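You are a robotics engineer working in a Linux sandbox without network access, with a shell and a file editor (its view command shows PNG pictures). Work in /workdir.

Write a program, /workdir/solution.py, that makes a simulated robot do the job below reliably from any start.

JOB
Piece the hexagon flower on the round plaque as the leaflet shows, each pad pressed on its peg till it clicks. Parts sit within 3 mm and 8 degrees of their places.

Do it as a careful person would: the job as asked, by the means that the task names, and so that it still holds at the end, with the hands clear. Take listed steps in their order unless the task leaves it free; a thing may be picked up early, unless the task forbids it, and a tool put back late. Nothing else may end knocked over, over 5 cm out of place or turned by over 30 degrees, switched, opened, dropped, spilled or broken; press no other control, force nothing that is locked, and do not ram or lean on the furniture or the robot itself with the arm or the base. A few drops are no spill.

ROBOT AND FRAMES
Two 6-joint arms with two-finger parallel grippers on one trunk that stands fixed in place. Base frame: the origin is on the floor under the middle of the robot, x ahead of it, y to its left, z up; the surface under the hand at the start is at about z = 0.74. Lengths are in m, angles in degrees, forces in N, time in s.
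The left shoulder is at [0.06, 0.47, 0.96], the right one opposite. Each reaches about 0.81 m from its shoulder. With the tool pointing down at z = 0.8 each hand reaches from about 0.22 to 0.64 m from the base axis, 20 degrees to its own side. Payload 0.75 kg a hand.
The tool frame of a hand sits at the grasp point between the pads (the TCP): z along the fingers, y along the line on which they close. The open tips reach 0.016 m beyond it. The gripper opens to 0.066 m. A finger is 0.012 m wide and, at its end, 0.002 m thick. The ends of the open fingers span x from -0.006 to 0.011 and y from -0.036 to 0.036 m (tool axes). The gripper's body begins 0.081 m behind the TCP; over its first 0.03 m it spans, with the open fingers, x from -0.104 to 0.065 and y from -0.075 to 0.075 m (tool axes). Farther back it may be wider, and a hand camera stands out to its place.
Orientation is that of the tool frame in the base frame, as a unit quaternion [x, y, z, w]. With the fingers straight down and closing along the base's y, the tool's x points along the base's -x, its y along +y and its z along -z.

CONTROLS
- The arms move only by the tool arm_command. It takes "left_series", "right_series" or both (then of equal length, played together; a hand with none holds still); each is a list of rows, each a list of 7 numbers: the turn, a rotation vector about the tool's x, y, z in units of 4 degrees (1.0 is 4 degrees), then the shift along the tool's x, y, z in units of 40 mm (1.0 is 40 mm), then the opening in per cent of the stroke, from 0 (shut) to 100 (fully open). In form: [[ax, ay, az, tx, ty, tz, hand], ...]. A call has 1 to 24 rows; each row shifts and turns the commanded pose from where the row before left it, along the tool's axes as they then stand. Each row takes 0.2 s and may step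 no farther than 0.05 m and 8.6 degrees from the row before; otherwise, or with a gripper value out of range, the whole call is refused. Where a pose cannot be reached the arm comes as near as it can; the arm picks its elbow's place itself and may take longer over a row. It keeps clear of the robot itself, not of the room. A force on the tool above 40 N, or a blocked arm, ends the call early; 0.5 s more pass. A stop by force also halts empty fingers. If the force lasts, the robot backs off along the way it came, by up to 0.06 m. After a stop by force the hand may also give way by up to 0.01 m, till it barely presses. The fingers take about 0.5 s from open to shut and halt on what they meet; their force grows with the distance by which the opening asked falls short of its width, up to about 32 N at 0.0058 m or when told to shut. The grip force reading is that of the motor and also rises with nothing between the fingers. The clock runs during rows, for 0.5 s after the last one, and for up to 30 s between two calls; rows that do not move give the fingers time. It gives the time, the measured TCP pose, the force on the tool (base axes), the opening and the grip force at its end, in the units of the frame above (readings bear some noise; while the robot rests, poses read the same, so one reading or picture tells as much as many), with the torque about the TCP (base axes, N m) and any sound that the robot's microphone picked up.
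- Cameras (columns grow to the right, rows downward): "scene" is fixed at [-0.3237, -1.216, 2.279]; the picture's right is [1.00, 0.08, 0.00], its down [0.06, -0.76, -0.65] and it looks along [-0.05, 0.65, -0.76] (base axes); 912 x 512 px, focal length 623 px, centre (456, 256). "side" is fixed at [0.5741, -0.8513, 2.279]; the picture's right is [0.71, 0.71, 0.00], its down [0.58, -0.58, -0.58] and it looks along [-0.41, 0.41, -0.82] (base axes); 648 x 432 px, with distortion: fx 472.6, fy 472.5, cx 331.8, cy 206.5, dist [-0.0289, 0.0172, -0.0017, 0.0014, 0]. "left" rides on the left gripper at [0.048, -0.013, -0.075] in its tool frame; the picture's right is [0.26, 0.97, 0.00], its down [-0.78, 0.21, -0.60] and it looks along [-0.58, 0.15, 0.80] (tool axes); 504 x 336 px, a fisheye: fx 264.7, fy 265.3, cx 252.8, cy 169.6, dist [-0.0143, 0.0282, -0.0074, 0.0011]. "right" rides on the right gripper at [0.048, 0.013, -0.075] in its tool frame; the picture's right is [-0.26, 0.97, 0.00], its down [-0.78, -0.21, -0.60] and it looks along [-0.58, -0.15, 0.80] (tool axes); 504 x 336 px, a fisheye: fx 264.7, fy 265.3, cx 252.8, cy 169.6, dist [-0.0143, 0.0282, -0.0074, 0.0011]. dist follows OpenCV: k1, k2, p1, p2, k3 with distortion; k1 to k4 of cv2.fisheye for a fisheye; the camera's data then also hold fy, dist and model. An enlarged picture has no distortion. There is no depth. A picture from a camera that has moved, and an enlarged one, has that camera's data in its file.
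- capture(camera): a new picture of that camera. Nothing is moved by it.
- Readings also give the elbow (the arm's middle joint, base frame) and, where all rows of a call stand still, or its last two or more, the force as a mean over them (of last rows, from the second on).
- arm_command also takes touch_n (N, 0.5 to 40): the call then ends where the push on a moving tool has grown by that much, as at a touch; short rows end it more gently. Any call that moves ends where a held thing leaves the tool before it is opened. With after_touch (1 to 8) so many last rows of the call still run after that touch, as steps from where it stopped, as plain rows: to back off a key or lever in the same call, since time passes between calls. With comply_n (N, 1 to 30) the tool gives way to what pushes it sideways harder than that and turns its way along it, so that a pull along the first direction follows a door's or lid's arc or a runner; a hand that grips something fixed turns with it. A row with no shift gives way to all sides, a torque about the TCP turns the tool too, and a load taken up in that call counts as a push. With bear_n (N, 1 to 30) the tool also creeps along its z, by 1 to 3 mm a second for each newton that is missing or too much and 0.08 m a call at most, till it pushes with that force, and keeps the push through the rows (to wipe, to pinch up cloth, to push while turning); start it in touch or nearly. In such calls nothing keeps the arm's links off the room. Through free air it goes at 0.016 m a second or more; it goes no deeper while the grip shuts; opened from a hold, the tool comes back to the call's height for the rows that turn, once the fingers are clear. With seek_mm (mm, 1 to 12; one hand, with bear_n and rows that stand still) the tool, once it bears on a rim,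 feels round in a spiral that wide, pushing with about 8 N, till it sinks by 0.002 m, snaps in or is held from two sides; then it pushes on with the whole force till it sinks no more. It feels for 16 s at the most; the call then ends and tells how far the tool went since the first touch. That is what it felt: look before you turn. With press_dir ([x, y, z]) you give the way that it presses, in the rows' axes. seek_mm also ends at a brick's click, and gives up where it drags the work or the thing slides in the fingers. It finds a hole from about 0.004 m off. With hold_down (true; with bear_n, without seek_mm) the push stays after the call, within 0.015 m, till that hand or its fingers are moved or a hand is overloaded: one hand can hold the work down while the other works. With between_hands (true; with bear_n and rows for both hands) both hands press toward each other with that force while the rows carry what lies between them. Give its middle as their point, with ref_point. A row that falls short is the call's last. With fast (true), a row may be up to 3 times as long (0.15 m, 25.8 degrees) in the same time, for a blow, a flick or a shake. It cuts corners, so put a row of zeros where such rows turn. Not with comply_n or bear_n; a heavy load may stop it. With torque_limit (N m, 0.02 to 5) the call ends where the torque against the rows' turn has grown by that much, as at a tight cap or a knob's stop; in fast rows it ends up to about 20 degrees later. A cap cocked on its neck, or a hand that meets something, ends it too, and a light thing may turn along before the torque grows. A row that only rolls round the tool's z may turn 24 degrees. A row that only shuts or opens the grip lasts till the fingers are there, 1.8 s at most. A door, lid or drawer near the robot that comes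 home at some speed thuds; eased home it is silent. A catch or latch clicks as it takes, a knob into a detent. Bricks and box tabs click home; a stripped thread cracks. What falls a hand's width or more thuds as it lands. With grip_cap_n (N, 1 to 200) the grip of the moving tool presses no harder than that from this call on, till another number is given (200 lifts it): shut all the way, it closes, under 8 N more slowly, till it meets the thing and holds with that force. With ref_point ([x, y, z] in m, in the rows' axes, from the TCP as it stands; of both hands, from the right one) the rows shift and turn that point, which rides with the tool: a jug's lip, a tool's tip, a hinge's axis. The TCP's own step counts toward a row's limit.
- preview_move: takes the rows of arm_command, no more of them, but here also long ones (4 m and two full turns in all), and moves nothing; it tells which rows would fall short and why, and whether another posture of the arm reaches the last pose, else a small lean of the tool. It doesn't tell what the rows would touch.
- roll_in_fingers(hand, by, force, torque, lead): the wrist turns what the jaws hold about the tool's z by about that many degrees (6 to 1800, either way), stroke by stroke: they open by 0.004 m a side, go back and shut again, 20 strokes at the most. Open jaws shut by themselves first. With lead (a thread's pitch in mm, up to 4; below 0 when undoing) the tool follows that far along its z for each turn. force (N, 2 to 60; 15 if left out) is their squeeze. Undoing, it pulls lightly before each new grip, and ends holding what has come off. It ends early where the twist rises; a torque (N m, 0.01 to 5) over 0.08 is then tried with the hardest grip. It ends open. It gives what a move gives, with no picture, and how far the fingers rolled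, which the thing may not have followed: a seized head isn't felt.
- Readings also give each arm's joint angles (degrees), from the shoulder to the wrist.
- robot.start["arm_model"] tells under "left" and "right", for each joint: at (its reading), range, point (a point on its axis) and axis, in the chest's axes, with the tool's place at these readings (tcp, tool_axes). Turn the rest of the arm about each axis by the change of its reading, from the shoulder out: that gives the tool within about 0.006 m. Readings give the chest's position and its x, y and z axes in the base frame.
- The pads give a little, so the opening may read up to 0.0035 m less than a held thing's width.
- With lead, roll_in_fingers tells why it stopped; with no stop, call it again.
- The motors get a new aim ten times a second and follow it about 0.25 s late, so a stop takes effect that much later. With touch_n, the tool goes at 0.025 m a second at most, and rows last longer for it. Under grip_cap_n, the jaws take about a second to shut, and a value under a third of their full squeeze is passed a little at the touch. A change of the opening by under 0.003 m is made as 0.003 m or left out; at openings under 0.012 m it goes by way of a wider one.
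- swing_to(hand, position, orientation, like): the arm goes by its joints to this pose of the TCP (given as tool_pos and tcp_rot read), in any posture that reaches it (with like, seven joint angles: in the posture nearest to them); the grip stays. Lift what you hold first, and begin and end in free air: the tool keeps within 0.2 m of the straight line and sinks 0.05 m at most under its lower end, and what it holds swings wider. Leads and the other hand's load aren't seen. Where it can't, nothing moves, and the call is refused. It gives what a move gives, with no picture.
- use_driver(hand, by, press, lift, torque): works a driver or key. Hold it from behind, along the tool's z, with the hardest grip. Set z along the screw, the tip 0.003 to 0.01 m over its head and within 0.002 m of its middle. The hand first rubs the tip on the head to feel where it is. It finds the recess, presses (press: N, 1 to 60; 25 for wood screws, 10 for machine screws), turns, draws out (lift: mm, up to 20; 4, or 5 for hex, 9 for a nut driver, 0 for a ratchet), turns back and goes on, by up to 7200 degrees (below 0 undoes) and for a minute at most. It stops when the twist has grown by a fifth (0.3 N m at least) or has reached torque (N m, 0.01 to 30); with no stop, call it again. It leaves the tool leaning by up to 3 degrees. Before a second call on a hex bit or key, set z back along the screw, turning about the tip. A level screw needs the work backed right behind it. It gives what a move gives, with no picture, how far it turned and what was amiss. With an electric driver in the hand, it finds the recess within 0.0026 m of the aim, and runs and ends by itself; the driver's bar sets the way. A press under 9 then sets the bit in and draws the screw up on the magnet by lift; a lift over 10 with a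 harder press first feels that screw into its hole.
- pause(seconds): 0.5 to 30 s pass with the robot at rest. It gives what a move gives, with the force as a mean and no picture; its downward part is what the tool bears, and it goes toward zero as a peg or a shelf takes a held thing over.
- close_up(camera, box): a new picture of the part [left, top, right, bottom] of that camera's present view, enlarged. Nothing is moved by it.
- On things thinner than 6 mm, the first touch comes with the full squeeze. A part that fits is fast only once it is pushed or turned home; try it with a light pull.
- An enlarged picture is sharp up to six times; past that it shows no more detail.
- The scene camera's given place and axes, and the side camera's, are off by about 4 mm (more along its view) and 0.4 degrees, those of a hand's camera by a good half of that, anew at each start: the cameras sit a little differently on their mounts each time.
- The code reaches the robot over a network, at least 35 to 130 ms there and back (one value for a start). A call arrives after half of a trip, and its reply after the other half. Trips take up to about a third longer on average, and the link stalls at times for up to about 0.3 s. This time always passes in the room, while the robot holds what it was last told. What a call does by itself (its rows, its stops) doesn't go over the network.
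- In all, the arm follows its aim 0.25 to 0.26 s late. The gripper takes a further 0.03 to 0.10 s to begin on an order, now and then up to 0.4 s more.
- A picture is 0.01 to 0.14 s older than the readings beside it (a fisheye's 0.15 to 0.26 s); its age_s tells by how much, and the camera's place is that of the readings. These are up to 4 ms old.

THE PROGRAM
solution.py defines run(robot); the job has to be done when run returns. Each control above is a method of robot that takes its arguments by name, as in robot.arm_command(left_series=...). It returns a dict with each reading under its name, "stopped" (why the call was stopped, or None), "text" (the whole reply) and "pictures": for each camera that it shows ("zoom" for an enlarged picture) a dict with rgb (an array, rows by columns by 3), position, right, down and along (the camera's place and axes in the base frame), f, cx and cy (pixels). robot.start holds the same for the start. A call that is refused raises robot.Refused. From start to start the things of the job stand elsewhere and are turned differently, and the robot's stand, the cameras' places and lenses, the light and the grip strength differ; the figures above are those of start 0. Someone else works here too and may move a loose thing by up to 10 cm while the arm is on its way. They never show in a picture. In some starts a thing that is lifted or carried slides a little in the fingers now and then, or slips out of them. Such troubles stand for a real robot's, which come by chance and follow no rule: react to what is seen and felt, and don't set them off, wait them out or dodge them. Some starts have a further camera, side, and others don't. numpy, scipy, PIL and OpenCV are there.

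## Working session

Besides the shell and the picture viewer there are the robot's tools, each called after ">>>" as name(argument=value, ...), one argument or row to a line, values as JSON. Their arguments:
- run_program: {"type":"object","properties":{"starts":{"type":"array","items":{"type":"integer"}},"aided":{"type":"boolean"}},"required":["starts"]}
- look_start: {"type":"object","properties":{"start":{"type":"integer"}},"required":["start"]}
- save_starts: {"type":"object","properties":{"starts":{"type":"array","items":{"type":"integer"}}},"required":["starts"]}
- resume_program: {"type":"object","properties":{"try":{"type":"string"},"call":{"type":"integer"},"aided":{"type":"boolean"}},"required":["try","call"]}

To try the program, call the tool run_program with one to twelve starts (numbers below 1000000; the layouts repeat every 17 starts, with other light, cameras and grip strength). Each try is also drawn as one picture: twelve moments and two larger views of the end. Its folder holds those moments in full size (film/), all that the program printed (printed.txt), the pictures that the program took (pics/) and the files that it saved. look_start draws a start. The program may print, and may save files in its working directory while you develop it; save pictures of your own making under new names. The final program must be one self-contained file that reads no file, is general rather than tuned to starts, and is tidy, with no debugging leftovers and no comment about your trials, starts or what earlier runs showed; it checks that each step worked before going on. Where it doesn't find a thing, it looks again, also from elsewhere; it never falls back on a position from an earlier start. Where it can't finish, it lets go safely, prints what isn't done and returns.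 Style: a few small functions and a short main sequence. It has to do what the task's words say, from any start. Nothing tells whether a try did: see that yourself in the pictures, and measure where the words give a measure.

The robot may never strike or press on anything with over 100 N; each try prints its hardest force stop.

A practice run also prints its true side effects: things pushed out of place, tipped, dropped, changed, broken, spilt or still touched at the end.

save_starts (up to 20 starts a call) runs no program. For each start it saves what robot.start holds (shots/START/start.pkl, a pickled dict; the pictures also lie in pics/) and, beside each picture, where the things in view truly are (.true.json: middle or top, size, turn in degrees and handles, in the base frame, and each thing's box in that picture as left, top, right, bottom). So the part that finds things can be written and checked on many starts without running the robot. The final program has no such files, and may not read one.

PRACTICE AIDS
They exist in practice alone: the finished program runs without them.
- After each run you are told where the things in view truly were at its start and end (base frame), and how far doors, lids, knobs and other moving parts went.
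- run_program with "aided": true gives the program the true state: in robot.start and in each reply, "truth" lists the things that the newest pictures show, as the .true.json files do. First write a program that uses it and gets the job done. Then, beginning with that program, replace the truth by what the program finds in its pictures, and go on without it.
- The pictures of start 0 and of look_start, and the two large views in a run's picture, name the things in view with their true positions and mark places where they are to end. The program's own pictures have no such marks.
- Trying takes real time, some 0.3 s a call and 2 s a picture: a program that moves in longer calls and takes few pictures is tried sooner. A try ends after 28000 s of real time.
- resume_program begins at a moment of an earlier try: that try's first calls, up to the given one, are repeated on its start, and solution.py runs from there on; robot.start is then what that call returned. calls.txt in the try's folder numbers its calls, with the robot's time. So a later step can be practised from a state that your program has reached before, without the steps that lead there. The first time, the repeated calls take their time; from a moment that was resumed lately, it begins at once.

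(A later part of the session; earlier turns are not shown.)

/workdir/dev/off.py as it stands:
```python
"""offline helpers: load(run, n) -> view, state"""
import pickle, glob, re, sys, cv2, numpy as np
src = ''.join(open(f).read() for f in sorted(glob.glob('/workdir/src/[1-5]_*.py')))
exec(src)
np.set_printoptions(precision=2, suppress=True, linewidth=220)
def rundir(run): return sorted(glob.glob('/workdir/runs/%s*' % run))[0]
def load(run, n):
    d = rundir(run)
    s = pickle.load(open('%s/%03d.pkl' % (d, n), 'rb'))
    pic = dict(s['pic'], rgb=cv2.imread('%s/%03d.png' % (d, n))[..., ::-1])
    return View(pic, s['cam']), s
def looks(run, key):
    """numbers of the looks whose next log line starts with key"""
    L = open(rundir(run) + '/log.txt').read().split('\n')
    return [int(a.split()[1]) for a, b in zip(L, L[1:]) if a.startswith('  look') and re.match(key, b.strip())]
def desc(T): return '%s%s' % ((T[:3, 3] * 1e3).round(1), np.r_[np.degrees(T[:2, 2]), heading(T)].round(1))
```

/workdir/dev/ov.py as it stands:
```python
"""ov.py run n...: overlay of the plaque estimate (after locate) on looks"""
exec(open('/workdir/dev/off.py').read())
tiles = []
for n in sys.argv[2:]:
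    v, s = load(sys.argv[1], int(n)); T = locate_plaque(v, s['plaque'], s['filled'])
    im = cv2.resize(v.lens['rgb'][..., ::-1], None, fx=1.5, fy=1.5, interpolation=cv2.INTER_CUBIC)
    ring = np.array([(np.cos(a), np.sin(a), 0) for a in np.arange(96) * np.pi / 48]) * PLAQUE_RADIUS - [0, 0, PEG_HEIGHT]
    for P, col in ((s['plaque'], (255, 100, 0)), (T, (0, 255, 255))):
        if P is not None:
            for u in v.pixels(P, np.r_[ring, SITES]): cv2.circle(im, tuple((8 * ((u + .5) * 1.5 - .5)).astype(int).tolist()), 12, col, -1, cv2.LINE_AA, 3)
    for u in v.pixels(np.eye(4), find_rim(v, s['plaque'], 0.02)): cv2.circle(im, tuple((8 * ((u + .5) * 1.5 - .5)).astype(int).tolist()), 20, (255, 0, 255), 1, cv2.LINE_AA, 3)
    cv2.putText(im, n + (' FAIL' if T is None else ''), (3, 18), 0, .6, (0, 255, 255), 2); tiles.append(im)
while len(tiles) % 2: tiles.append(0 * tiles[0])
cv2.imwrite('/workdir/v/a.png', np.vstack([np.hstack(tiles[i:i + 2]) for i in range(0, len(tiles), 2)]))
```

```bash
cd /workdir; grep -n "^PLAN\|RECOVER\|SEARCH\|DROP\|UNSEEN\|UNSETTLED\|!!.*\(reach\|stopp\)" runs/017_start20/log.txt | cut -c1-170 | sed -n '3,12p;30,70p'; grep -B12 -A6 "stopped" runs/017_start32/log.txt | cut -c1-170
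```

```text
95:PLAN right red [ 362.9 -226.2  760. ][0.  0.8 0.2] tilt 8 cost 0.9 site 6 
104:DROP red [478.6 -68.5 825.8][ 1.  -0.   0.7] share 0.88
106:RECOVER Mishap('dropped') pic 33 width 0.0
145:PLAN right red [485.4 -76.5 772.3][ 9.7 -6.1  0.3] tilt 21 cost 2.1 site 4 
159:    plaque [450.6 -13.2 763.2][  0.   -0.  -54.7] moved [0. 0. 0.] support 0 UNSEEN
165:    plaque [450.6 -13.1 763. ][  0.    0.  -54.5] moved [0. 0. 0.] support 0 UNSEEN
167:    plaque [450.6 -13.1 763. ][  0.    0.  -54.5] moved [0. 0. 0.] support 0 UNSEEN
173:    plaque [451.3 -13.  763.1][  0.    0.  -54.7] moved [0. 0. 0.] support 0 UNSEEN
179:    plaque [450.8 -13.1 763.4][ -0.   -0.  -54.5] moved [0. 0. 0.] support 0 UNSEEN
185:    plaque [450.6 -13.2 762.8][  0.    0.  -54.5] moved [0. 0. 0.] support 0 UNSEEN
528:PLAN left white [562.8 165.2 759.6][11.5  1.1 63.1] tilt 21 cost 1.7 site 9 
554:PLAN right white [ 520.5 -244.6  758.5][-0.3 -0.6 55.4] tilt 21 cost 2.1 site 11 
563:DROP white [ 510.8 -156.3  830. ][ 1.3 -0.3 57.1] share 0.48
565:RECOVER Mishap('dropped') pic 172 width 0.0
594:PLAN right white [ 517.  -160.2  750.2][-0.8 -0.6 56. ] tilt 21 cost 2.2 site 11 
622:    plaque [449.6 -13.3 763.4][  0.    0.  -54.8] moved [0. 0. 0.] support 0 UNSEEN
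624:    plaque [449.6 -13.3 763.4][  0.    0.  -54.8] moved [0. 0. 0.] support 0 UNSEEN
625:RECOVER Mishap('the plaque is not where it was') pic 199 width 0.0154
657:PLAN right white [ 517.1 -160.6  759.4][  0.7 -21.7  55.8] tilt 21 cost 2.6 site 11 
665:RECOVER Mishap('the right hand does not get to the knob') pic 222 width 0.0361
666:PLAN right white [ 513.4 -158.   760.2][ -0.6 -21.1  56.7] tilt 26 cost 2.7 site 11 
674:RECOVER Mishap('the right hand does not get to the knob') pic 224 width 0.0361
675:PLAN right white [ 514.2 -157.5  760.9][ -0.9 -21.1  57. ] tilt 21 cost 2.8 site 11 
683:RECOVER Mishap('the right hand does not get to the knob') pic 226 width 0.0361
684:PLAN right white [ 513.8 -157.7  760.4][ -0.6 -20.9  56.7] tilt 26 cost 3.4 site 11 
694:    plaque [454.8 -16.  762.1][  0.1  -0.  -54.8] moved [0. 0. 0.] support 0 UNSEEN
696:    plaque [454.8 -16.  762.1][  0.1  -0.  -54.8] moved [0. 0. 0.] support 0 UNSEEN
697:RECOVER Mishap('the plaque is not where it was') pic 230 width 0.0154
729:PLAN right white [ 518.2 -159.8  752.7][  0.5   0.4 -63.6] tilt 15 cost 2.6 site 11 
731:RECOVER Mishap('a white pad is not where it was') pic 252 width 0.0361
  look 095 left t=807 real=1383 q [ 52.  33.  92.   2.  52. -81.] skew [ 1.9  1.  -0. ]
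    plaque [390.3  78.8 762.4][ 0.  -0.  33.1] moved [ 0.6 -0.   0.6] support 112 
    held 20 [ 2.5  0.2 16.3][ -3.4   0.8 165.1] change [-0.1  0.  -0.2][ 2.  -0.3  0.2]
      settle n=1 [ 0.1 -0.9  0.7] 0.3 deg  
      lower True 1.1,12.3 1.9,7.5 1.9,6.1 2.2,4.8 1.7,1.8
      before 8 N: off [1.6 0.7 1.8] F [-1.0, 3.2, 9.2]
      before 15 N: off [1.5 0.7 1.5] F [-2.3, 1.9, 15.5]
      before 21 N: off [1.2 0.8 1.3] F [3.9, -4.1, 21.8]
      before 26 N: off [1.2 1.1 1.1] F [1.4, -3.4, 27.4]
      before 31 N: off [1.1 1.1 0.9] F [-3.4, -0.7, 29.5]
      before 35 N: off [0.8 0.9 0.7] F [-3.4, 3.1, 33.2]
      before 39 N: off [0.8 0.9 0.6] F [-2.2, -0.3, 37.0]
      !! 822.1 ['stopped in row 1 (left hand): the force on the tool passed its limit at 40 N (the readings are from after the stop); the commanded pose is now the measur
    PRESS False off [1.7 0.3 1.7]
  look 096 left t=824 real=1420 q [ 50.  35.  93.   7.  49. -86.] skew [ 1.6  1.3 -0.1]
    PERCH seen off [0.9 0.5 1.1] turn [-0.1 -0.3  0.3] plaque moved [1.1 0.1 0.6]
  look 097 left t=830 real=1440 q [ 50.  29.  91.   5.  58. -85.] skew [ 1.6  1.3 -0.1]
    plaque [387.7  81.2 762.6][-0.  -0.  33.1] moved [-2.6  2.4  0.2] support 127 
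    held 20 [ 2.6  0.2 16.4][ -4.6   1.  164.8] change [-0.   0.  -0.1][ 1.2 -0.1  0.2]
```

```bash
cd /workdir; sed -n '153,168p;186,200p;616,626p;657,665p;688,697p' runs/017_start20/log.txt | cut -c1-170; export OMP_NUM_THREADS=1 OPENBLAS_NUM_THREADS=1; python3 dev/ov.py 017_start20 $(grep -B1 UNSEEN runs/017_start20/log.txt | grep look | awk '{print $2}' | sed -n '1p;2p;7,10p')
```

```text
      settle n=0 [-0.1  0.3  1.8] 0.9 deg  
  look 056 right t=480 real=858 q [49. 44. 64. -9. 51. 18.] skew [-1.7  0.6  0.7]
    plaque [450.6 -13.2 763.2][  0.   -0.  -54.7] moved [-5.9  1.9  0.3] support 0 
    held 27 [ 4.5  0.1 20.7][-21.6  -1.7 179.6] change [ 0.3  0.1 -1.2][ 1.2 -1.7  0.4]
      settle n=2 [-0.3  0.9 -1.4] 0.2 deg  
  look 057 right t=487 real=872 q [ 49.  53.  56. -10.  50.  19.] skew [-0.9  0.9  0.3]
    plaque [450.6 -13.2 763.2][  0.   -0.  -54.7] moved [0. 0. 0.] support 0 UNSEEN
  look 058 right t=494 real=883 q [ 50.  44.  65. -11.  51.  20.] skew [-0.9  0.9  0.3]
    plaque [450.6 -13.1 763. ][  0.    0.  -54.5] moved [ 0.   0.1 -0.2] support 0 
    held 28 [ 4.5  0.1 20.7][-21.6  -1.5 179.7] change [ 0.  -0.1  0. ][-0.   0.2 -0.1]
      settle n=2 [0.2 1.  0.2] 1.1 deg  
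  look 059 right t=502 real=899 q [ 49.  53.  56. -11.  50.  19.] skew [-1.1  1.   0.4]
    plaque [450.6 -13.1 763. ][  0.    0.  -54.5] moved [0. 0. 0.] support 0 UNSEEN
  look 060 right t=508 real=912 q [ 50.  44.  65. -11.  51.  19.] skew [-1.1  1.   0.4]
    plaque [450.6 -13.1 763. ][  0.    0.  -54.5] moved [0. 0. 0.] support 0 UNSEEN
  look 061 right t=514 real=923 q [ 51.  36.  69. -10.  56.  19.] skew [-1.1  1.   0.4]
  look 067 right t=555 real=993 q [ 50.  44.  65. -10.  51.  19.] skew [-1.1  0.8  0.4]
    plaque [450.8 -13.2 763.1][ -0.   -0.  -54.4] moved [ 0.2 -0.   0.2] support 0 
    held 25 [ 4.5 -0.  20.8][-21.6  -0.9 179.7] change [-0. -0.  0.][ 0.   0.1 -0. ]
      settle n=2 [1.2 1.4 0.8] 0.3 deg  
  look 068 right t=564 real=1007 q [49. 53. 56. -9. 50. 17.] skew [-1.   0.7  0.4]
    plaque [450.8 -13.2 763.1][ -0.   -0.  -54.4] moved [0. 0. 0.] support 0 UNSEEN
RECOVER Mishap('the pad does not click') pic 68 width 0.0157
  look 069 right t=574 real=1024 q [ 54.  26.  99. -22.  68. 124.] skew [ 0.7  0.7 -0.3]
      settle n=2 [0.4 0.1 0.3] 0.9 deg  
      lower False 0.3,52.0 1.5,48.1 1.2,43.1 0.2,39.4 1.1,36.6 1.5,34.1 0.9,30.9 1.2,30.4 1.2,30.2 1.1,30.1
PLAN left red [437.4 278.  761.9][-0.1 -0.8 -1.2] tilt 15 cost 1.4 site 2 
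  look 070 left t=597 real=1053 q [ 29.  13. 118.  -5.  35.  17.] skew [-0.2  0.1  0.1]
    pad 39 [438.5 279.4 760.7][ 0.  -0.  -1.2] moved [ 1.2  1.4 -1.2]
      settle n=1 [ 0.9 -0.7  0.3] 0.7 deg  
  look 071 left t=601 real=1058 q [ 28.  22. 115.  -5.  28.  16.] skew [-0.1  0.1  0. ]
      before 31 N: off [ 0.1 -0.5 -0.2] F [7.8, 4.4, 23.5]
      before 35 N: off [-0.1 -0.5 -0.5] F [12.7, 9.7, 27.0]
      before 39 N: off [-0.2 -0.4 -0.5] F [11.6, 8.3, 28.0]
    PRESS False off [32.4 17.8 73.1]
  look 197 right t=1718 real=2845 q [ 45.  49.  58. -15.  43.  33.] skew [-0.7  0.5  0.5]
  look 198 right t=1722 real=2851 q [ 46.  36.  67. -16.  47.  34.] skew [-0.7  0.5  0.5]
    plaque [449.6 -13.3 763.4][  0.    0.  -54.8] moved [0. 0. 0.] support 0 UNSEEN
  look 199 right t=1725 real=2856 q [ 48.  26.  72. -16.  51.  35.] skew [-0.7  0.6  0.5]
    plaque [449.6 -13.3 763.4][  0.    0.  -54.8] moved [0. 0. 0.] support 0 UNSEEN
RECOVER Mishap('the plaque is not where it was') pic 199 width 0.0154
  look 200 right t=1729 real=2862 q [ 33.  22.  96.  10.  28. -17.] skew [-0.8 -0.1  0.6]
PLAN right white [ 517.1 -160.6  759.4][  0.7 -21.7  55.8] tilt 21 cost 2.6 site 11 
  look 221 right t=1904 real=3134 q [ 33.  34.  66.   1.  63. 109.] skew [0.9 1.3 0.4]
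    pad 33 [ 514.1 -157.3  759. ][  1.1 -22.4  55.9] moved [-3.1  3.3 -0.5]
      settle n=5 [ -1.2  -0.1 -14.8] 0.7 deg  F10.1,65.9 F2.9,37.0 5.8,6.9 F5.8,-6.0 F1.2,-14.8
  look 222 right t=1914 real=3142 q [ 35.  47.  68.  -2.  60. 113.] skew [0.9 1.2 0.1]
    pad 29 [ 513.4 -158.   760.2][ -0.6 -21.1  56.7] moved [-0.7 -0.7  1.2]
      settle n=3 [-0.5  0.8 -8. ] 1.0 deg  F2.2,-8.0 1.9,-8.2 0.9,-8.0
      lower False 1.9,8.9 2.0,9.0 1.2,9.0
RECOVER Mishap('the right hand does not get to the knob') pic 222 width 0.0361
  look 228 right t=1972 real=3194 q [ 38.  40.  82. -15.  43.  97.] skew [0.4 1.2 0.2]
    pad 32 [ 513.4 -155.9  761.8][ -0.2 -21.5  56.9] moved [ 0.1 -1.1 -0.1]
      settle n=3 [-0.   0.4  0.3] 0.6 deg  
      lower True 0.8,17.3 1.7,16.6 1.5,14.0 0.1,10.2 0.9,5.1 0.5,0.7
      settle n=0 [-0.5  0.   0.7] 1.0 deg  
  look 229 right t=1987 real=3211 q [ 39.  30.  78.  11.  34. -20.] skew [-1.1  0.   0.9]
    plaque [454.8 -16.  762.1][  0.1  -0.  -54.8] moved [0. 0. 0.] support 0 UNSEEN
  look 230 right t=1990 real=3217 q [ 39.  20.  84.   7.  38. -18.] skew [-1.2  0.1  0.9]
    plaque [454.8 -16.  762.1][  0.1  -0.  -54.8] moved [0. 0. 0.] support 0 UNSEEN
RECOVER Mishap('the plaque is not where it was') pic 230 width 0.0154
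```

View /workdir/v/a.png

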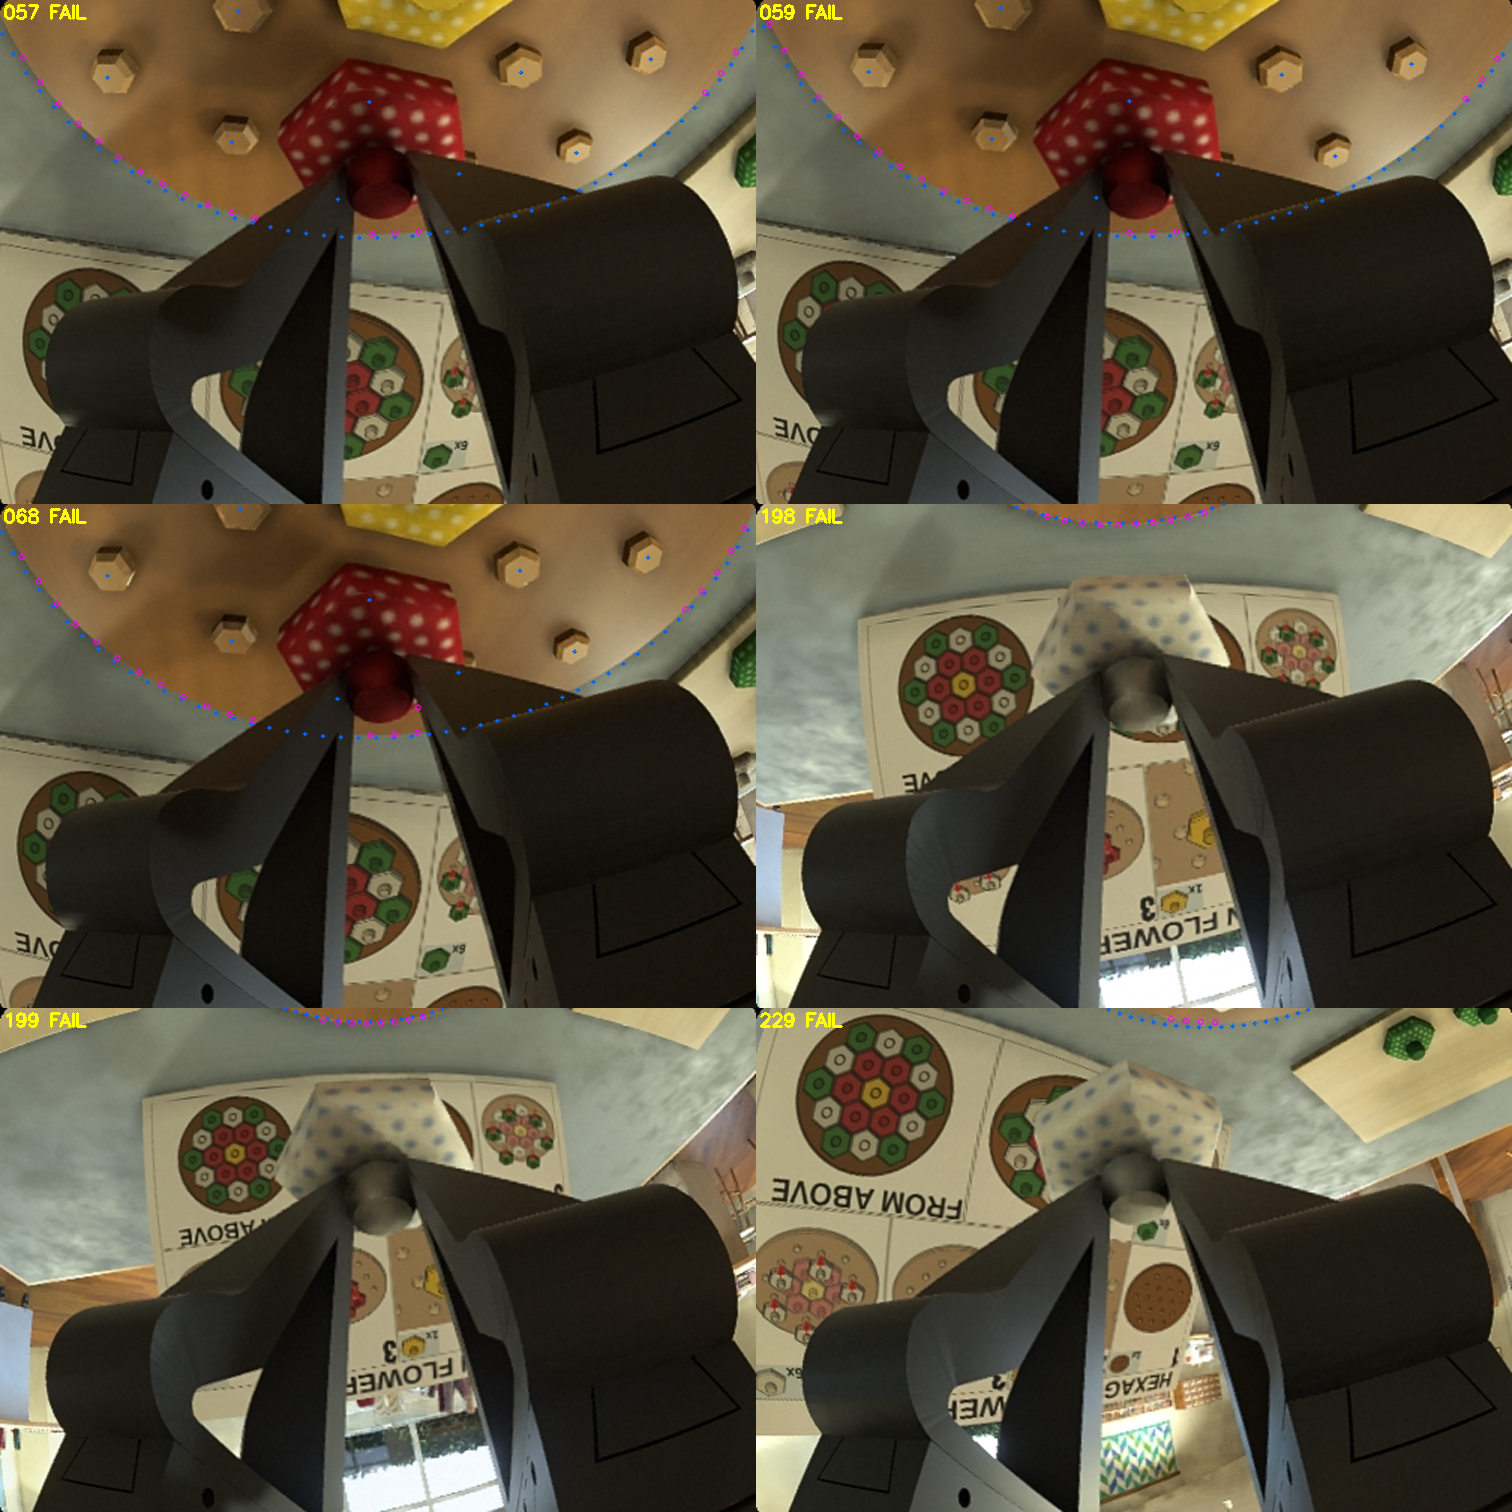

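```bash
cd /workdir; ls runs/017_start20 | grep -v "png\|pkl"; sed -n '604,620p' runs/017_start20/log.txt | cut -c1-200; head -3 runs/017_start20/calls.txt | cut -c1-200; awk '{for(i=1;i<=NF;i++) if($i+0>1700 && $i+0<1724 && i>1 && i<5){print; break}}' runs/017_start20/calls.txt | cut -c1-330
```

```text
calls.txt
film
log.txt
pics
printed.txt
solution.py
    plaque [449.7 -13.2 763.5][  0.    0.  -54.8] moved [-5.8  2.6  1.5] support 69 
    held 21 [ 3.6 -0.3 18.2][-21.1   0.6 163.4] change [ 0.2 -0.4  1.5][0.8 0.4 0.4]
      settle n=2 [ 0.1 -0.9 -3.7] 0.3 deg  
  look 196 right t=1696 real=2805 q [ 45.  52.  58. -13.  50.  32.] skew [-1.   0.9  0.4]
    plaque [449.6 -13.3 763.4][  0.    0.  -54.8] moved [-0.2 -0.2 -0.1] support 49 
    held 19 [ 3.4 -0.3 18.6][-20.9   0.1 163. ] change [ 0.2  0.  -0.3][-0.3 -0.5  0.4]
      settle n=3 [ 0.2  0.1 -0.7] 1.4 deg  
      lower True 2.3,11.9 1.4,10.4 0.4,6.2 0.4,3.5 0.2,0.8
      before 8 N: off [-0.2 -0.1  0.8] F [-10.0, -10.2, 5.4]
      before 15 N: off [ 0.1 -0.1 -0.2] F [-1.6, -3.1, 11.5]
      before 21 N: off [ 0.2 -0.4 -0.1] F [6.4, 5.8, 15.1]
      before 26 N: off [ 0.2 -0.5 -0.1] F [7.4, 6.4, 19.9]
      before 31 N: off [ 0.1 -0.5 -0.2] F [7.8, 4.4, 23.5]
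      before 35 N: off [-0.1 -0.5 -0.5] F [12.7, 9.7, 27.0]
      before 39 N: off [-0.2 -0.4 -0.5] F [11.6, 8.3, 28.0]
    PRESS False off [32.4 17.8 73.1]
  look 197 right t=1718 real=2845 q [ 45.  49.  58. -15.  43.  33.] skew [-0.7  0.5  0.5]
1 1.2 s arm_command
2 3.6 s arm_command
3 4.3 s arm_command
1075 1701.8 s arm_command
1076 1702.6 s arm_command
1077 1703.4 s arm_command
1078 1704.2 s arm_command
1079 1705.0 s arm_command
1080 1705.8 s arm_command
1081 1706.6 s arm_command
1082 1707.4 s arm_command
1083 1708.6 s arm_command
1084 1709.9 s arm_command
1085 1710.9 s arm_command
1086 1711.9 s arm_command
1087 1713.0 s arm_command
1088 1714.0 s arm_command
1089 1715.0 s arm_command
1090 1717.5 s arm_command
1091 1718.3 s arm_command
1092 1718.3 s capture
1093 1720.5 s arm_command
1094 1721.5 s arm_command
1095 1722.3 s arm_command
1096 1722.4 s capture
```

```bash
cd /workdir; ls; cat mk.sh; wc -l src/*
```

```text
__pycache__
dev
mk.sh
pics
runs
shots
solution.py
src
start0
v
#!/bin/bash
cd /workdir; cat src/[1-5]_*.py > solution.py; [ "$1" = dbg ] && cat dev/dbg.py >> solution.py; python3 -m py_compile solution.py && wc -l solution.py
   87 src/1_base.py
  220 src/2_see.py
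  150 src/3_plaque.py
  219 src/4_arm.py
  350 src/5_job.py
 1026 total
```

```bash
cd /workdir; cat src/1_base.py src/4_arm.py
```

```text
"""Pieces the hexagon flower on the plaque.

The hand cameras find the pads by their printed dots and the plaque by its rim, its pegs and the pads already on it.
Each pad is taken by its knob, lined up with its peg by sight and pressed down until it clicks.
Poses are 4 x 4 matrices in the base frame; lengths are in m, angles in degrees, forces in N.
"""
import re
from collections import namedtuple
from itertools import product

import cv2
import numpy as np
from numpy.linalg import inv, norm
from scipy import ndimage
from scipy.optimize import least_squares, linear_sum_assignment
from scipy.spatial.transform import Rotation

# A pad's frame lies in the middle of its top face, with two corners on x. Its dots stand in staggered rows.
PAD_TOP = 0.760
PAD_WIDTH, PAD_HEIGHT = 0.046, 0.012
CORNERS = np.array([(np.cos(a), np.sin(a), 0) for a in np.arange(6) * np.pi / 3]) / np.cos(np.pi / 6)
KNOB_RADIUS, KNOB_HEIGHT = 0.0082, 0.014
DOT_PITCH = 0.00624
GRID = np.array([(i + j / 2, j, 0) for i in range(-4, 5) for j in range(-4, 5) if abs(i + j) <= 4])
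RING = np.maximum(abs(GRID[:, 1]), abs(GRID[:, 0]) + abs(GRID[:, 1]) / 2)
HONEYCOMB = np.array(sorted(GRID * [1, 3 ** 0.5 / 2, 0], key=lambda cell: round(norm(cell), 2)))  # from the middle out
DOTS = DOT_PITCH * GRID[(RING == 2) | (RING == 3)]
NO_DOTS = DOT_PITCH * GRID[(RING < 2) | (RING > 3)]

# The plaque's frame lies on top of its middle peg. SITES and COLOURS are in the leaflet's order.
PEG_TOP = 0.762
PLAQUE_RADIUS, CHAMFER, PEG_HEIGHT = 0.13, 0.0027, 0.006
SPOKES = np.array([(np.cos(a), np.sin(a), 0) for a in np.arange(72) * np.pi / 36])
SITES = 0.048 * HONEYCOMB[:19]
COLOURS = ['yellow'] + 6 * ['red'] + 6 * ['white'] + 6 * ['green']
SEATED = 0.007  # how far the top of a pad that is clicked home lies over its peg's top

Pad = namedtuple('Pad', 'pose colour score')
FAIR, GOOD = 13, 26  # the score from which a loose pad counts as seen, and as seen beyond doubt


# ---------------------------------------------------------------- poses

def pose(turn=(0, 0, 0), place=(0, 0, 0)):
    T = np.eye(4)
    T[:3, :3] = Rotation.from_rotvec(turn, degrees=True).as_matrix()
    T[:3, 3] = place
    return T


def carry(T, points):
    return np.asarray(points, float) @ T[:3, :3].T + T[:3, 3]


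def raised(T, height):
    return pose(place=(0, 0, height)) @ T


def gap(A, B):
    """The shift and the turn (radians) that lead from A to B, in base axes."""
    return np.r_[B[:3, 3] - A[:3, 3], Rotation.from_matrix(B[:3, :3] @ A[:3, :3].T).as_rotvec()]


def apart(A, B):
    return norm(A[:2, 3] - B[:2, 3])


def lean(T):
    return np.degrees(np.arccos(min(1, abs(T[2, 2]))))


def heading(T):
    return np.degrees(np.arctan2(T[1, 0], T[0, 0]))


def fit_pose(T, misfit, hold):
    """The pose near T that makes most of the values of misfit(pose) small; hold is the cost of a mm or degree."""
    def moved(v):
        return T @ pose(v[:3], v[3:] / 1000)
    return moved(least_squares(lambda v: np.r_[misfit(moved(v)), hold * v], np.zeros(6), loss='cauchy', f_scale=0.5).x)


def seat(site, sixths=0):
    """The pose, on the plaque, of a pad that is clicked home at this site."""
    return pose((0, 0, 30 + 60 * sixths), SITES[site] + [0, 0, SEATED])


# ---------------------------------------------------------------- the arms

UPPER_ARM, FOREARM, WRIST = 0.306, 0.3, 0.2
STIFFNESS = np.radians([43, 265, 227, 10, 37, 10.4])  # of each joint, in N m per degree
FINGER = np.array([(-0.0046, 0.033, 0), (-0.002, 0.033, 0.016), (0.0078, 0.033, 0.016),
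                   (0.0078, 0.035, 0.016), (0.0104, 0.044, 0)])  # the outline of an open finger's end
TIP, WORK = np.array([0.003, 0, 0.016]), np.array([0.003, 0, 0.022])  # between the fingertips, and in a held pad
OPEN, AJAR, SHUT = 100, 55, 0


class Mishap(Exception):
    """A step did not work."""


def tool(place, yaw=0, tilt=0):
    """A tool pose with the fingers down; with tilt they point somewhat towards the direction yaw."""
    return pose((0, 0, yaw), place) @ pose((0, 180 - tilt, 0))


def drawn_back(T, height):
    """The tool pose T, drawn back along its fingers until it has risen by height."""
    return T @ pose(place=(0, 0, height / T[2, 2]))


def fit_mount(view):
    """The camera's true pose on the hand, from where it shows the open fingers; view.camera is in tool axes."""
    level = blur(shade(view.rgb), 0.8)

    def contrast(shifts):
        total = 0
        for side, (a, b) in product((1, -1), ((0, 1), (1, 2), (3, 4))):
            edge = np.linspace(FINGER[a], FINGER[b], 12)[1:-1] * [1, side, 1]
            uv = view.pixels(np.eye(4), edge - shifts[:, None])
            along = uv[:, -1:] - uv[:, :1]
            out = 1.2 * side * along[..., ::-1] * [1, -1] / norm(along, axis=2, keepdims=True)
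            off, on = (ndimage.map_coordinates(level, [u[..., 1], u[..., 0]], order=1) for u in (uv + out, uv - out))
            total += np.tanh(2 * (off - on)).mean(1)
        return total

    shift, grid = np.zeros(3), np.mgrid[-9:10, -9:10, -9:10].reshape(3, -1).T
    for step in (0.001, 0.0002):
        shift = shift + step * grid[contrast(shift + step * grid).argmax()]
    return pose(place=shift) @ view.camera


def camera_pose(picture):
    T = pose(place=picture['position'])
    T[:3, :3] = Rotation.from_matrix(np.c_[picture['right'], picture['down'], picture['along']]).as_matrix()
    return T


class Arm:
    """The geometry of one arm."""

    def __init__(self, model, chest):
        self.rest, self.points, self.axes = (np.delete(model[key], 2, axis=0) for key in ('at', 'point', 'axis'))
        self.points, self.axes = self.points + chest, self.axes / norm(self.axes, axis=1, keepdims=True)
        self.shoulder = self.points[1]
        self.tool = pose(place=np.add(model['tcp'], chest))
        self.tool[:3, :3] = Rotation.from_matrix(np.transpose(model['tool_axes'])).as_matrix()

    def forward(self, joints):
        """The tool's pose at these joint angles, and the Jacobian."""
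        T, axes, points = np.eye(4), [], []
        for axis, point, angle in zip(self.axes, self.points, joints - self.rest):
            axes.append(T[:3, :3] @ axis)
            points.append(carry(T, point))
            T = T @ pose(axis * angle, point) @ pose(place=-point)
        T = T @ self.tool
        return T, np.r_[np.cross(axes, T[:3, 3] - points).T, np.transpose(axes)]

    def bearing(self, place):
        return np.degrees(np.arctan2(*(place - self.shoulder)[1::-1]))

    def awkwardness(self, T):
        """A cost for each tool pose in T: low in easy postures, infinite out of reach or near a wrist flip."""
        across, fingers = T[..., :3, 1], T[..., :3, 2]
        wrist = T[..., :3, 3] - WRIST * fingers - self.shoulder
        far, flat = norm(wrist, axis=-1), norm(wrist[..., :2], axis=-1)
        out = wrist * [1, 1, 0] / flat[..., None]
        side = np.cross([0, 0, 1], out)
        crook = np.arccos(((FOREARM ** 2 + far ** 2 - UPPER_ARM ** 2) / (2 * FOREARM * far)).clip(-1, 1))
        rise = np.arctan2(wrist[..., 2], flat)
        pitch, stoop = (rise - crook)[..., None], 79 - np.degrees(rise + crook)
        forearm = out * np.cos(pitch) + [0, 0, 1] * np.sin(pitch)
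        hinge = np.cross(forearm, fingers)
        bend = np.degrees(np.arccos((forearm * fingers).sum(-1).clip(-1, 1)))
        hinge /= norm(hinge, axis=-1, keepdims=True) + 1e-9
        twist, roll = (np.degrees(np.arccos((hinge * axis).sum(-1).clip(-1, 1))) for axis in (side, across))
        tilt = np.degrees(np.arccos(-fingers[..., 2].clip(-1, 1)))
        cost = (((stoop - 51) / 5.5).clip(0) ** 2 + ((28 - bend) / 10).clip(0) ** 2
                + (twist / 50) ** 2 + (roll / 130) ** 2 + (tilt / 22) ** 2)
        possible = (stoop < 69) & (far < 0.6) & (flat > 0.11) & (bend > 9) & (twist < 70) & (roll < 130) & (tilt < 44)
        return np.where(possible, cost, np.inf)


class Hand:
    """Moves one arm and looks through its camera.

    The tool leans a few degrees off its reading. That is kept as offsets of the joints, as the camera shows it.
    """

    def __init__(self, robot, side):
        self.robot, self.side = robot, side
        self.arm = Arm(robot.start['arm_model'][side], robot.start['chest position'])
        self.take(robot.start)
        self.aim, self.offsets, self.grip, self.clicked = self.read, np.zeros(6), OPEN, False
        picture = robot.start['pictures'][side]
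        self.mount = fit_mount(View(picture, inv(self.read) @ camera_pose(picture)))

    def take(self, reply):
        turn = Rotation.from_quat(reply[self.side + '_tcp_rot']).as_rotvec(degrees=True)
        self.read = pose(turn, reply[self.side + '_tool_pos'])
        self.joints = np.delete(reply[self.side + '_joint angles'], 2)
        self.leverage = self.arm.forward(self.joints)[1][3:5]  # how each joint leans the tool
        self.holding = 0.011 < reply[self.side + '_grip_width'] < 0.021

    @property
    def skew(self):
        return pose(self.leverage @ self.offsets @ self.read[:2, :3])

    @property
    def at(self):
        return self.read @ self.skew

    def send(self, aims, step=0.04, rest=0):
        """Leads the commanded pose through the aims, then rests for some rows. False if the arm did not get through."""
        path = [self.aim]
        for T in aims:
            way = gap(path[-1], T)
            count = int(max(norm(way[:3]) / step, np.degrees(norm(way[3:])) / 8)) + 1
            for _ in range(count):
                axes = path[-1][:3, :3]
                path.append(path[-1] @ pose(np.degrees(way[3:]) @ axes / count, way[:3] @ axes / count))
        path += rest * path[-1:]
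        ways = [gap(np.eye(4), inv(A) @ B) for A, B in zip(path, path[1:])]
        rows = [np.r_[np.degrees(way[3:]) / 4, way[:3] / 0.04, self.grip].tolist() for way in ways]
        for first in range(0, len(rows), 24):
            reply = self.robot.arm_command(**{self.side + '_series': rows[first:first + 24]})
            self.take(reply)
            self.clicked |= 'snap' in reply['text'] or 'click' in reply['text']
            short = re.search(r'out of reach\D*(\d+)', reply['text'])
            if reply['stopped'] or short:
                self.aim = self.read if reply['stopped'] else path[first + int(short[1])]
                return False
        self.aim = path[-1]
        return True

    def travel(self, T, step=0.04):
        """Goes to T in a line, turning with the arm, never rolling round the back, and keeping off the shoulder."""
        ends, shoulder = np.array([self.aim, T @ inv(self.skew)]), self.arm.shoulder
        places = ends[:, :3, 3] - shoulder
        twists = np.degrees([gap(np.eye(4), inv(tool((0, 0, 0), self.arm.bearing(E[:3, 3]))) @ E)[3:] for E in ends])
        nearest = min(0.5, *norm(places[:, :2], axis=1))
        count, aims = int(max(norm(places[1] - places[0]) / (0.9 * step), norm(twists[1] - twists[0]) / 45)) + 1, []
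        for share in np.arange(1, count + 1) / count:
            place, twist = [1 - share, share] @ places, [1 - share, share] @ twists
            place[:2] *= max(1, nearest / norm(place[:2]))
            aims.append(tool(place + shoulder, self.arm.bearing(place + shoulder)) @ pose(twist))
        if not self.send(aims, step):
            raise Mishap(f'the {self.side} arm was stopped on its way')

    def miss(self, T):
        """The shift of the work and the turn (radians) that would bring the tool to T."""
        return np.r_[carry(T, WORK) - carry(self.at, WORK), gap(self.at, T)[3:]]

    def steer(self, T, drop, by_wrist):
        """A short move towards T, down by drop at most. The big joints stick, so the wrist is finer sideways."""
        miss, work = self.miss(T), carry(self.at, WORK)
        miss[2] = np.clip(miss[2], -drop, 0)
        if by_wrist:
            x, y, z = work - carry(self.read, (0, 0, -WRIST))
            miss[3:5] = (miss[5] * x - miss[1]) / z, (miss[5] * y + miss[0]) / z
        return self.send([pose(np.degrees(miss[3:]), work + miss[:3]) @ pose(place=-work) @ self.aim], step=0.01)

    def settle(self, T, within):
        """Comes down to T through free air. False if the tool stays well off it."""
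        for slack in (1, 1, 1, 1.3, 1.6, 2, 2.5):
            miss = self.miss(T)
            off, tilt, turn = norm(miss[:2]), np.degrees(norm(miss[3:5])), np.degrees(abs(miss[5]))
            if max(off / within, -miss[2] / (2 * within), tilt / 2, turn) < slack:
                return True
            if not self.steer(T, 0.03, off < 0.004 and tilt < 2):
                break
        return False

    def lower(self, T):
        """Goes straight down in short steps. True if it gets to T; if something bears the tool first, it eases off."""
        stalls = []
        while self.miss(T)[2] < -0.0033:
            height, aim = self.at[2, 3], self.aim
            if len(stalls) == 3 or not self.steer(T, 0.0035, True):
                self.send(stalls[:1])
                return False
            stalls = stalls + [aim] if height - self.at[2, 3] < 0.0012 else []
        return True

    def pushing(self, aim, force):
        """The aim, moved so that the soft joints press the fingertips straight down with this force."""
        now, J = self.arm.forward(self.joints)
        torques = J.T @ np.r_[0, 0, -force, np.cross(self.at[:3, :3] @ TIP, [0, 0, -force])]
        return self.arm.forward(self.joints + torques / STIFFNESS)[0] @ inv(now) @ aim

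    def set_grip(self, grip):
        self.grip = grip
        self.send([], rest=3)

    def look(self, box=None):
        self.send([], rest=1)
        reply = self.robot.close_up(camera=self.side, box=box) if box else self.robot.capture(camera=self.side)
        return View(reply['pictures']['zoom' if box else self.side], self.at @ self.mount)

    def level(self, view, up):
        """Corrects the offsets, and the view, by a direction seen in it that truly is upright. Gives the correction."""
        before = self.at
        self.offsets += np.linalg.pinv(self.leverage) @ np.degrees(np.cross(up / norm(up), [0, 0, 1])[:2])
        fix = self.at @ inv(before)
        view.camera = fix @ view.camera
        return fix
```

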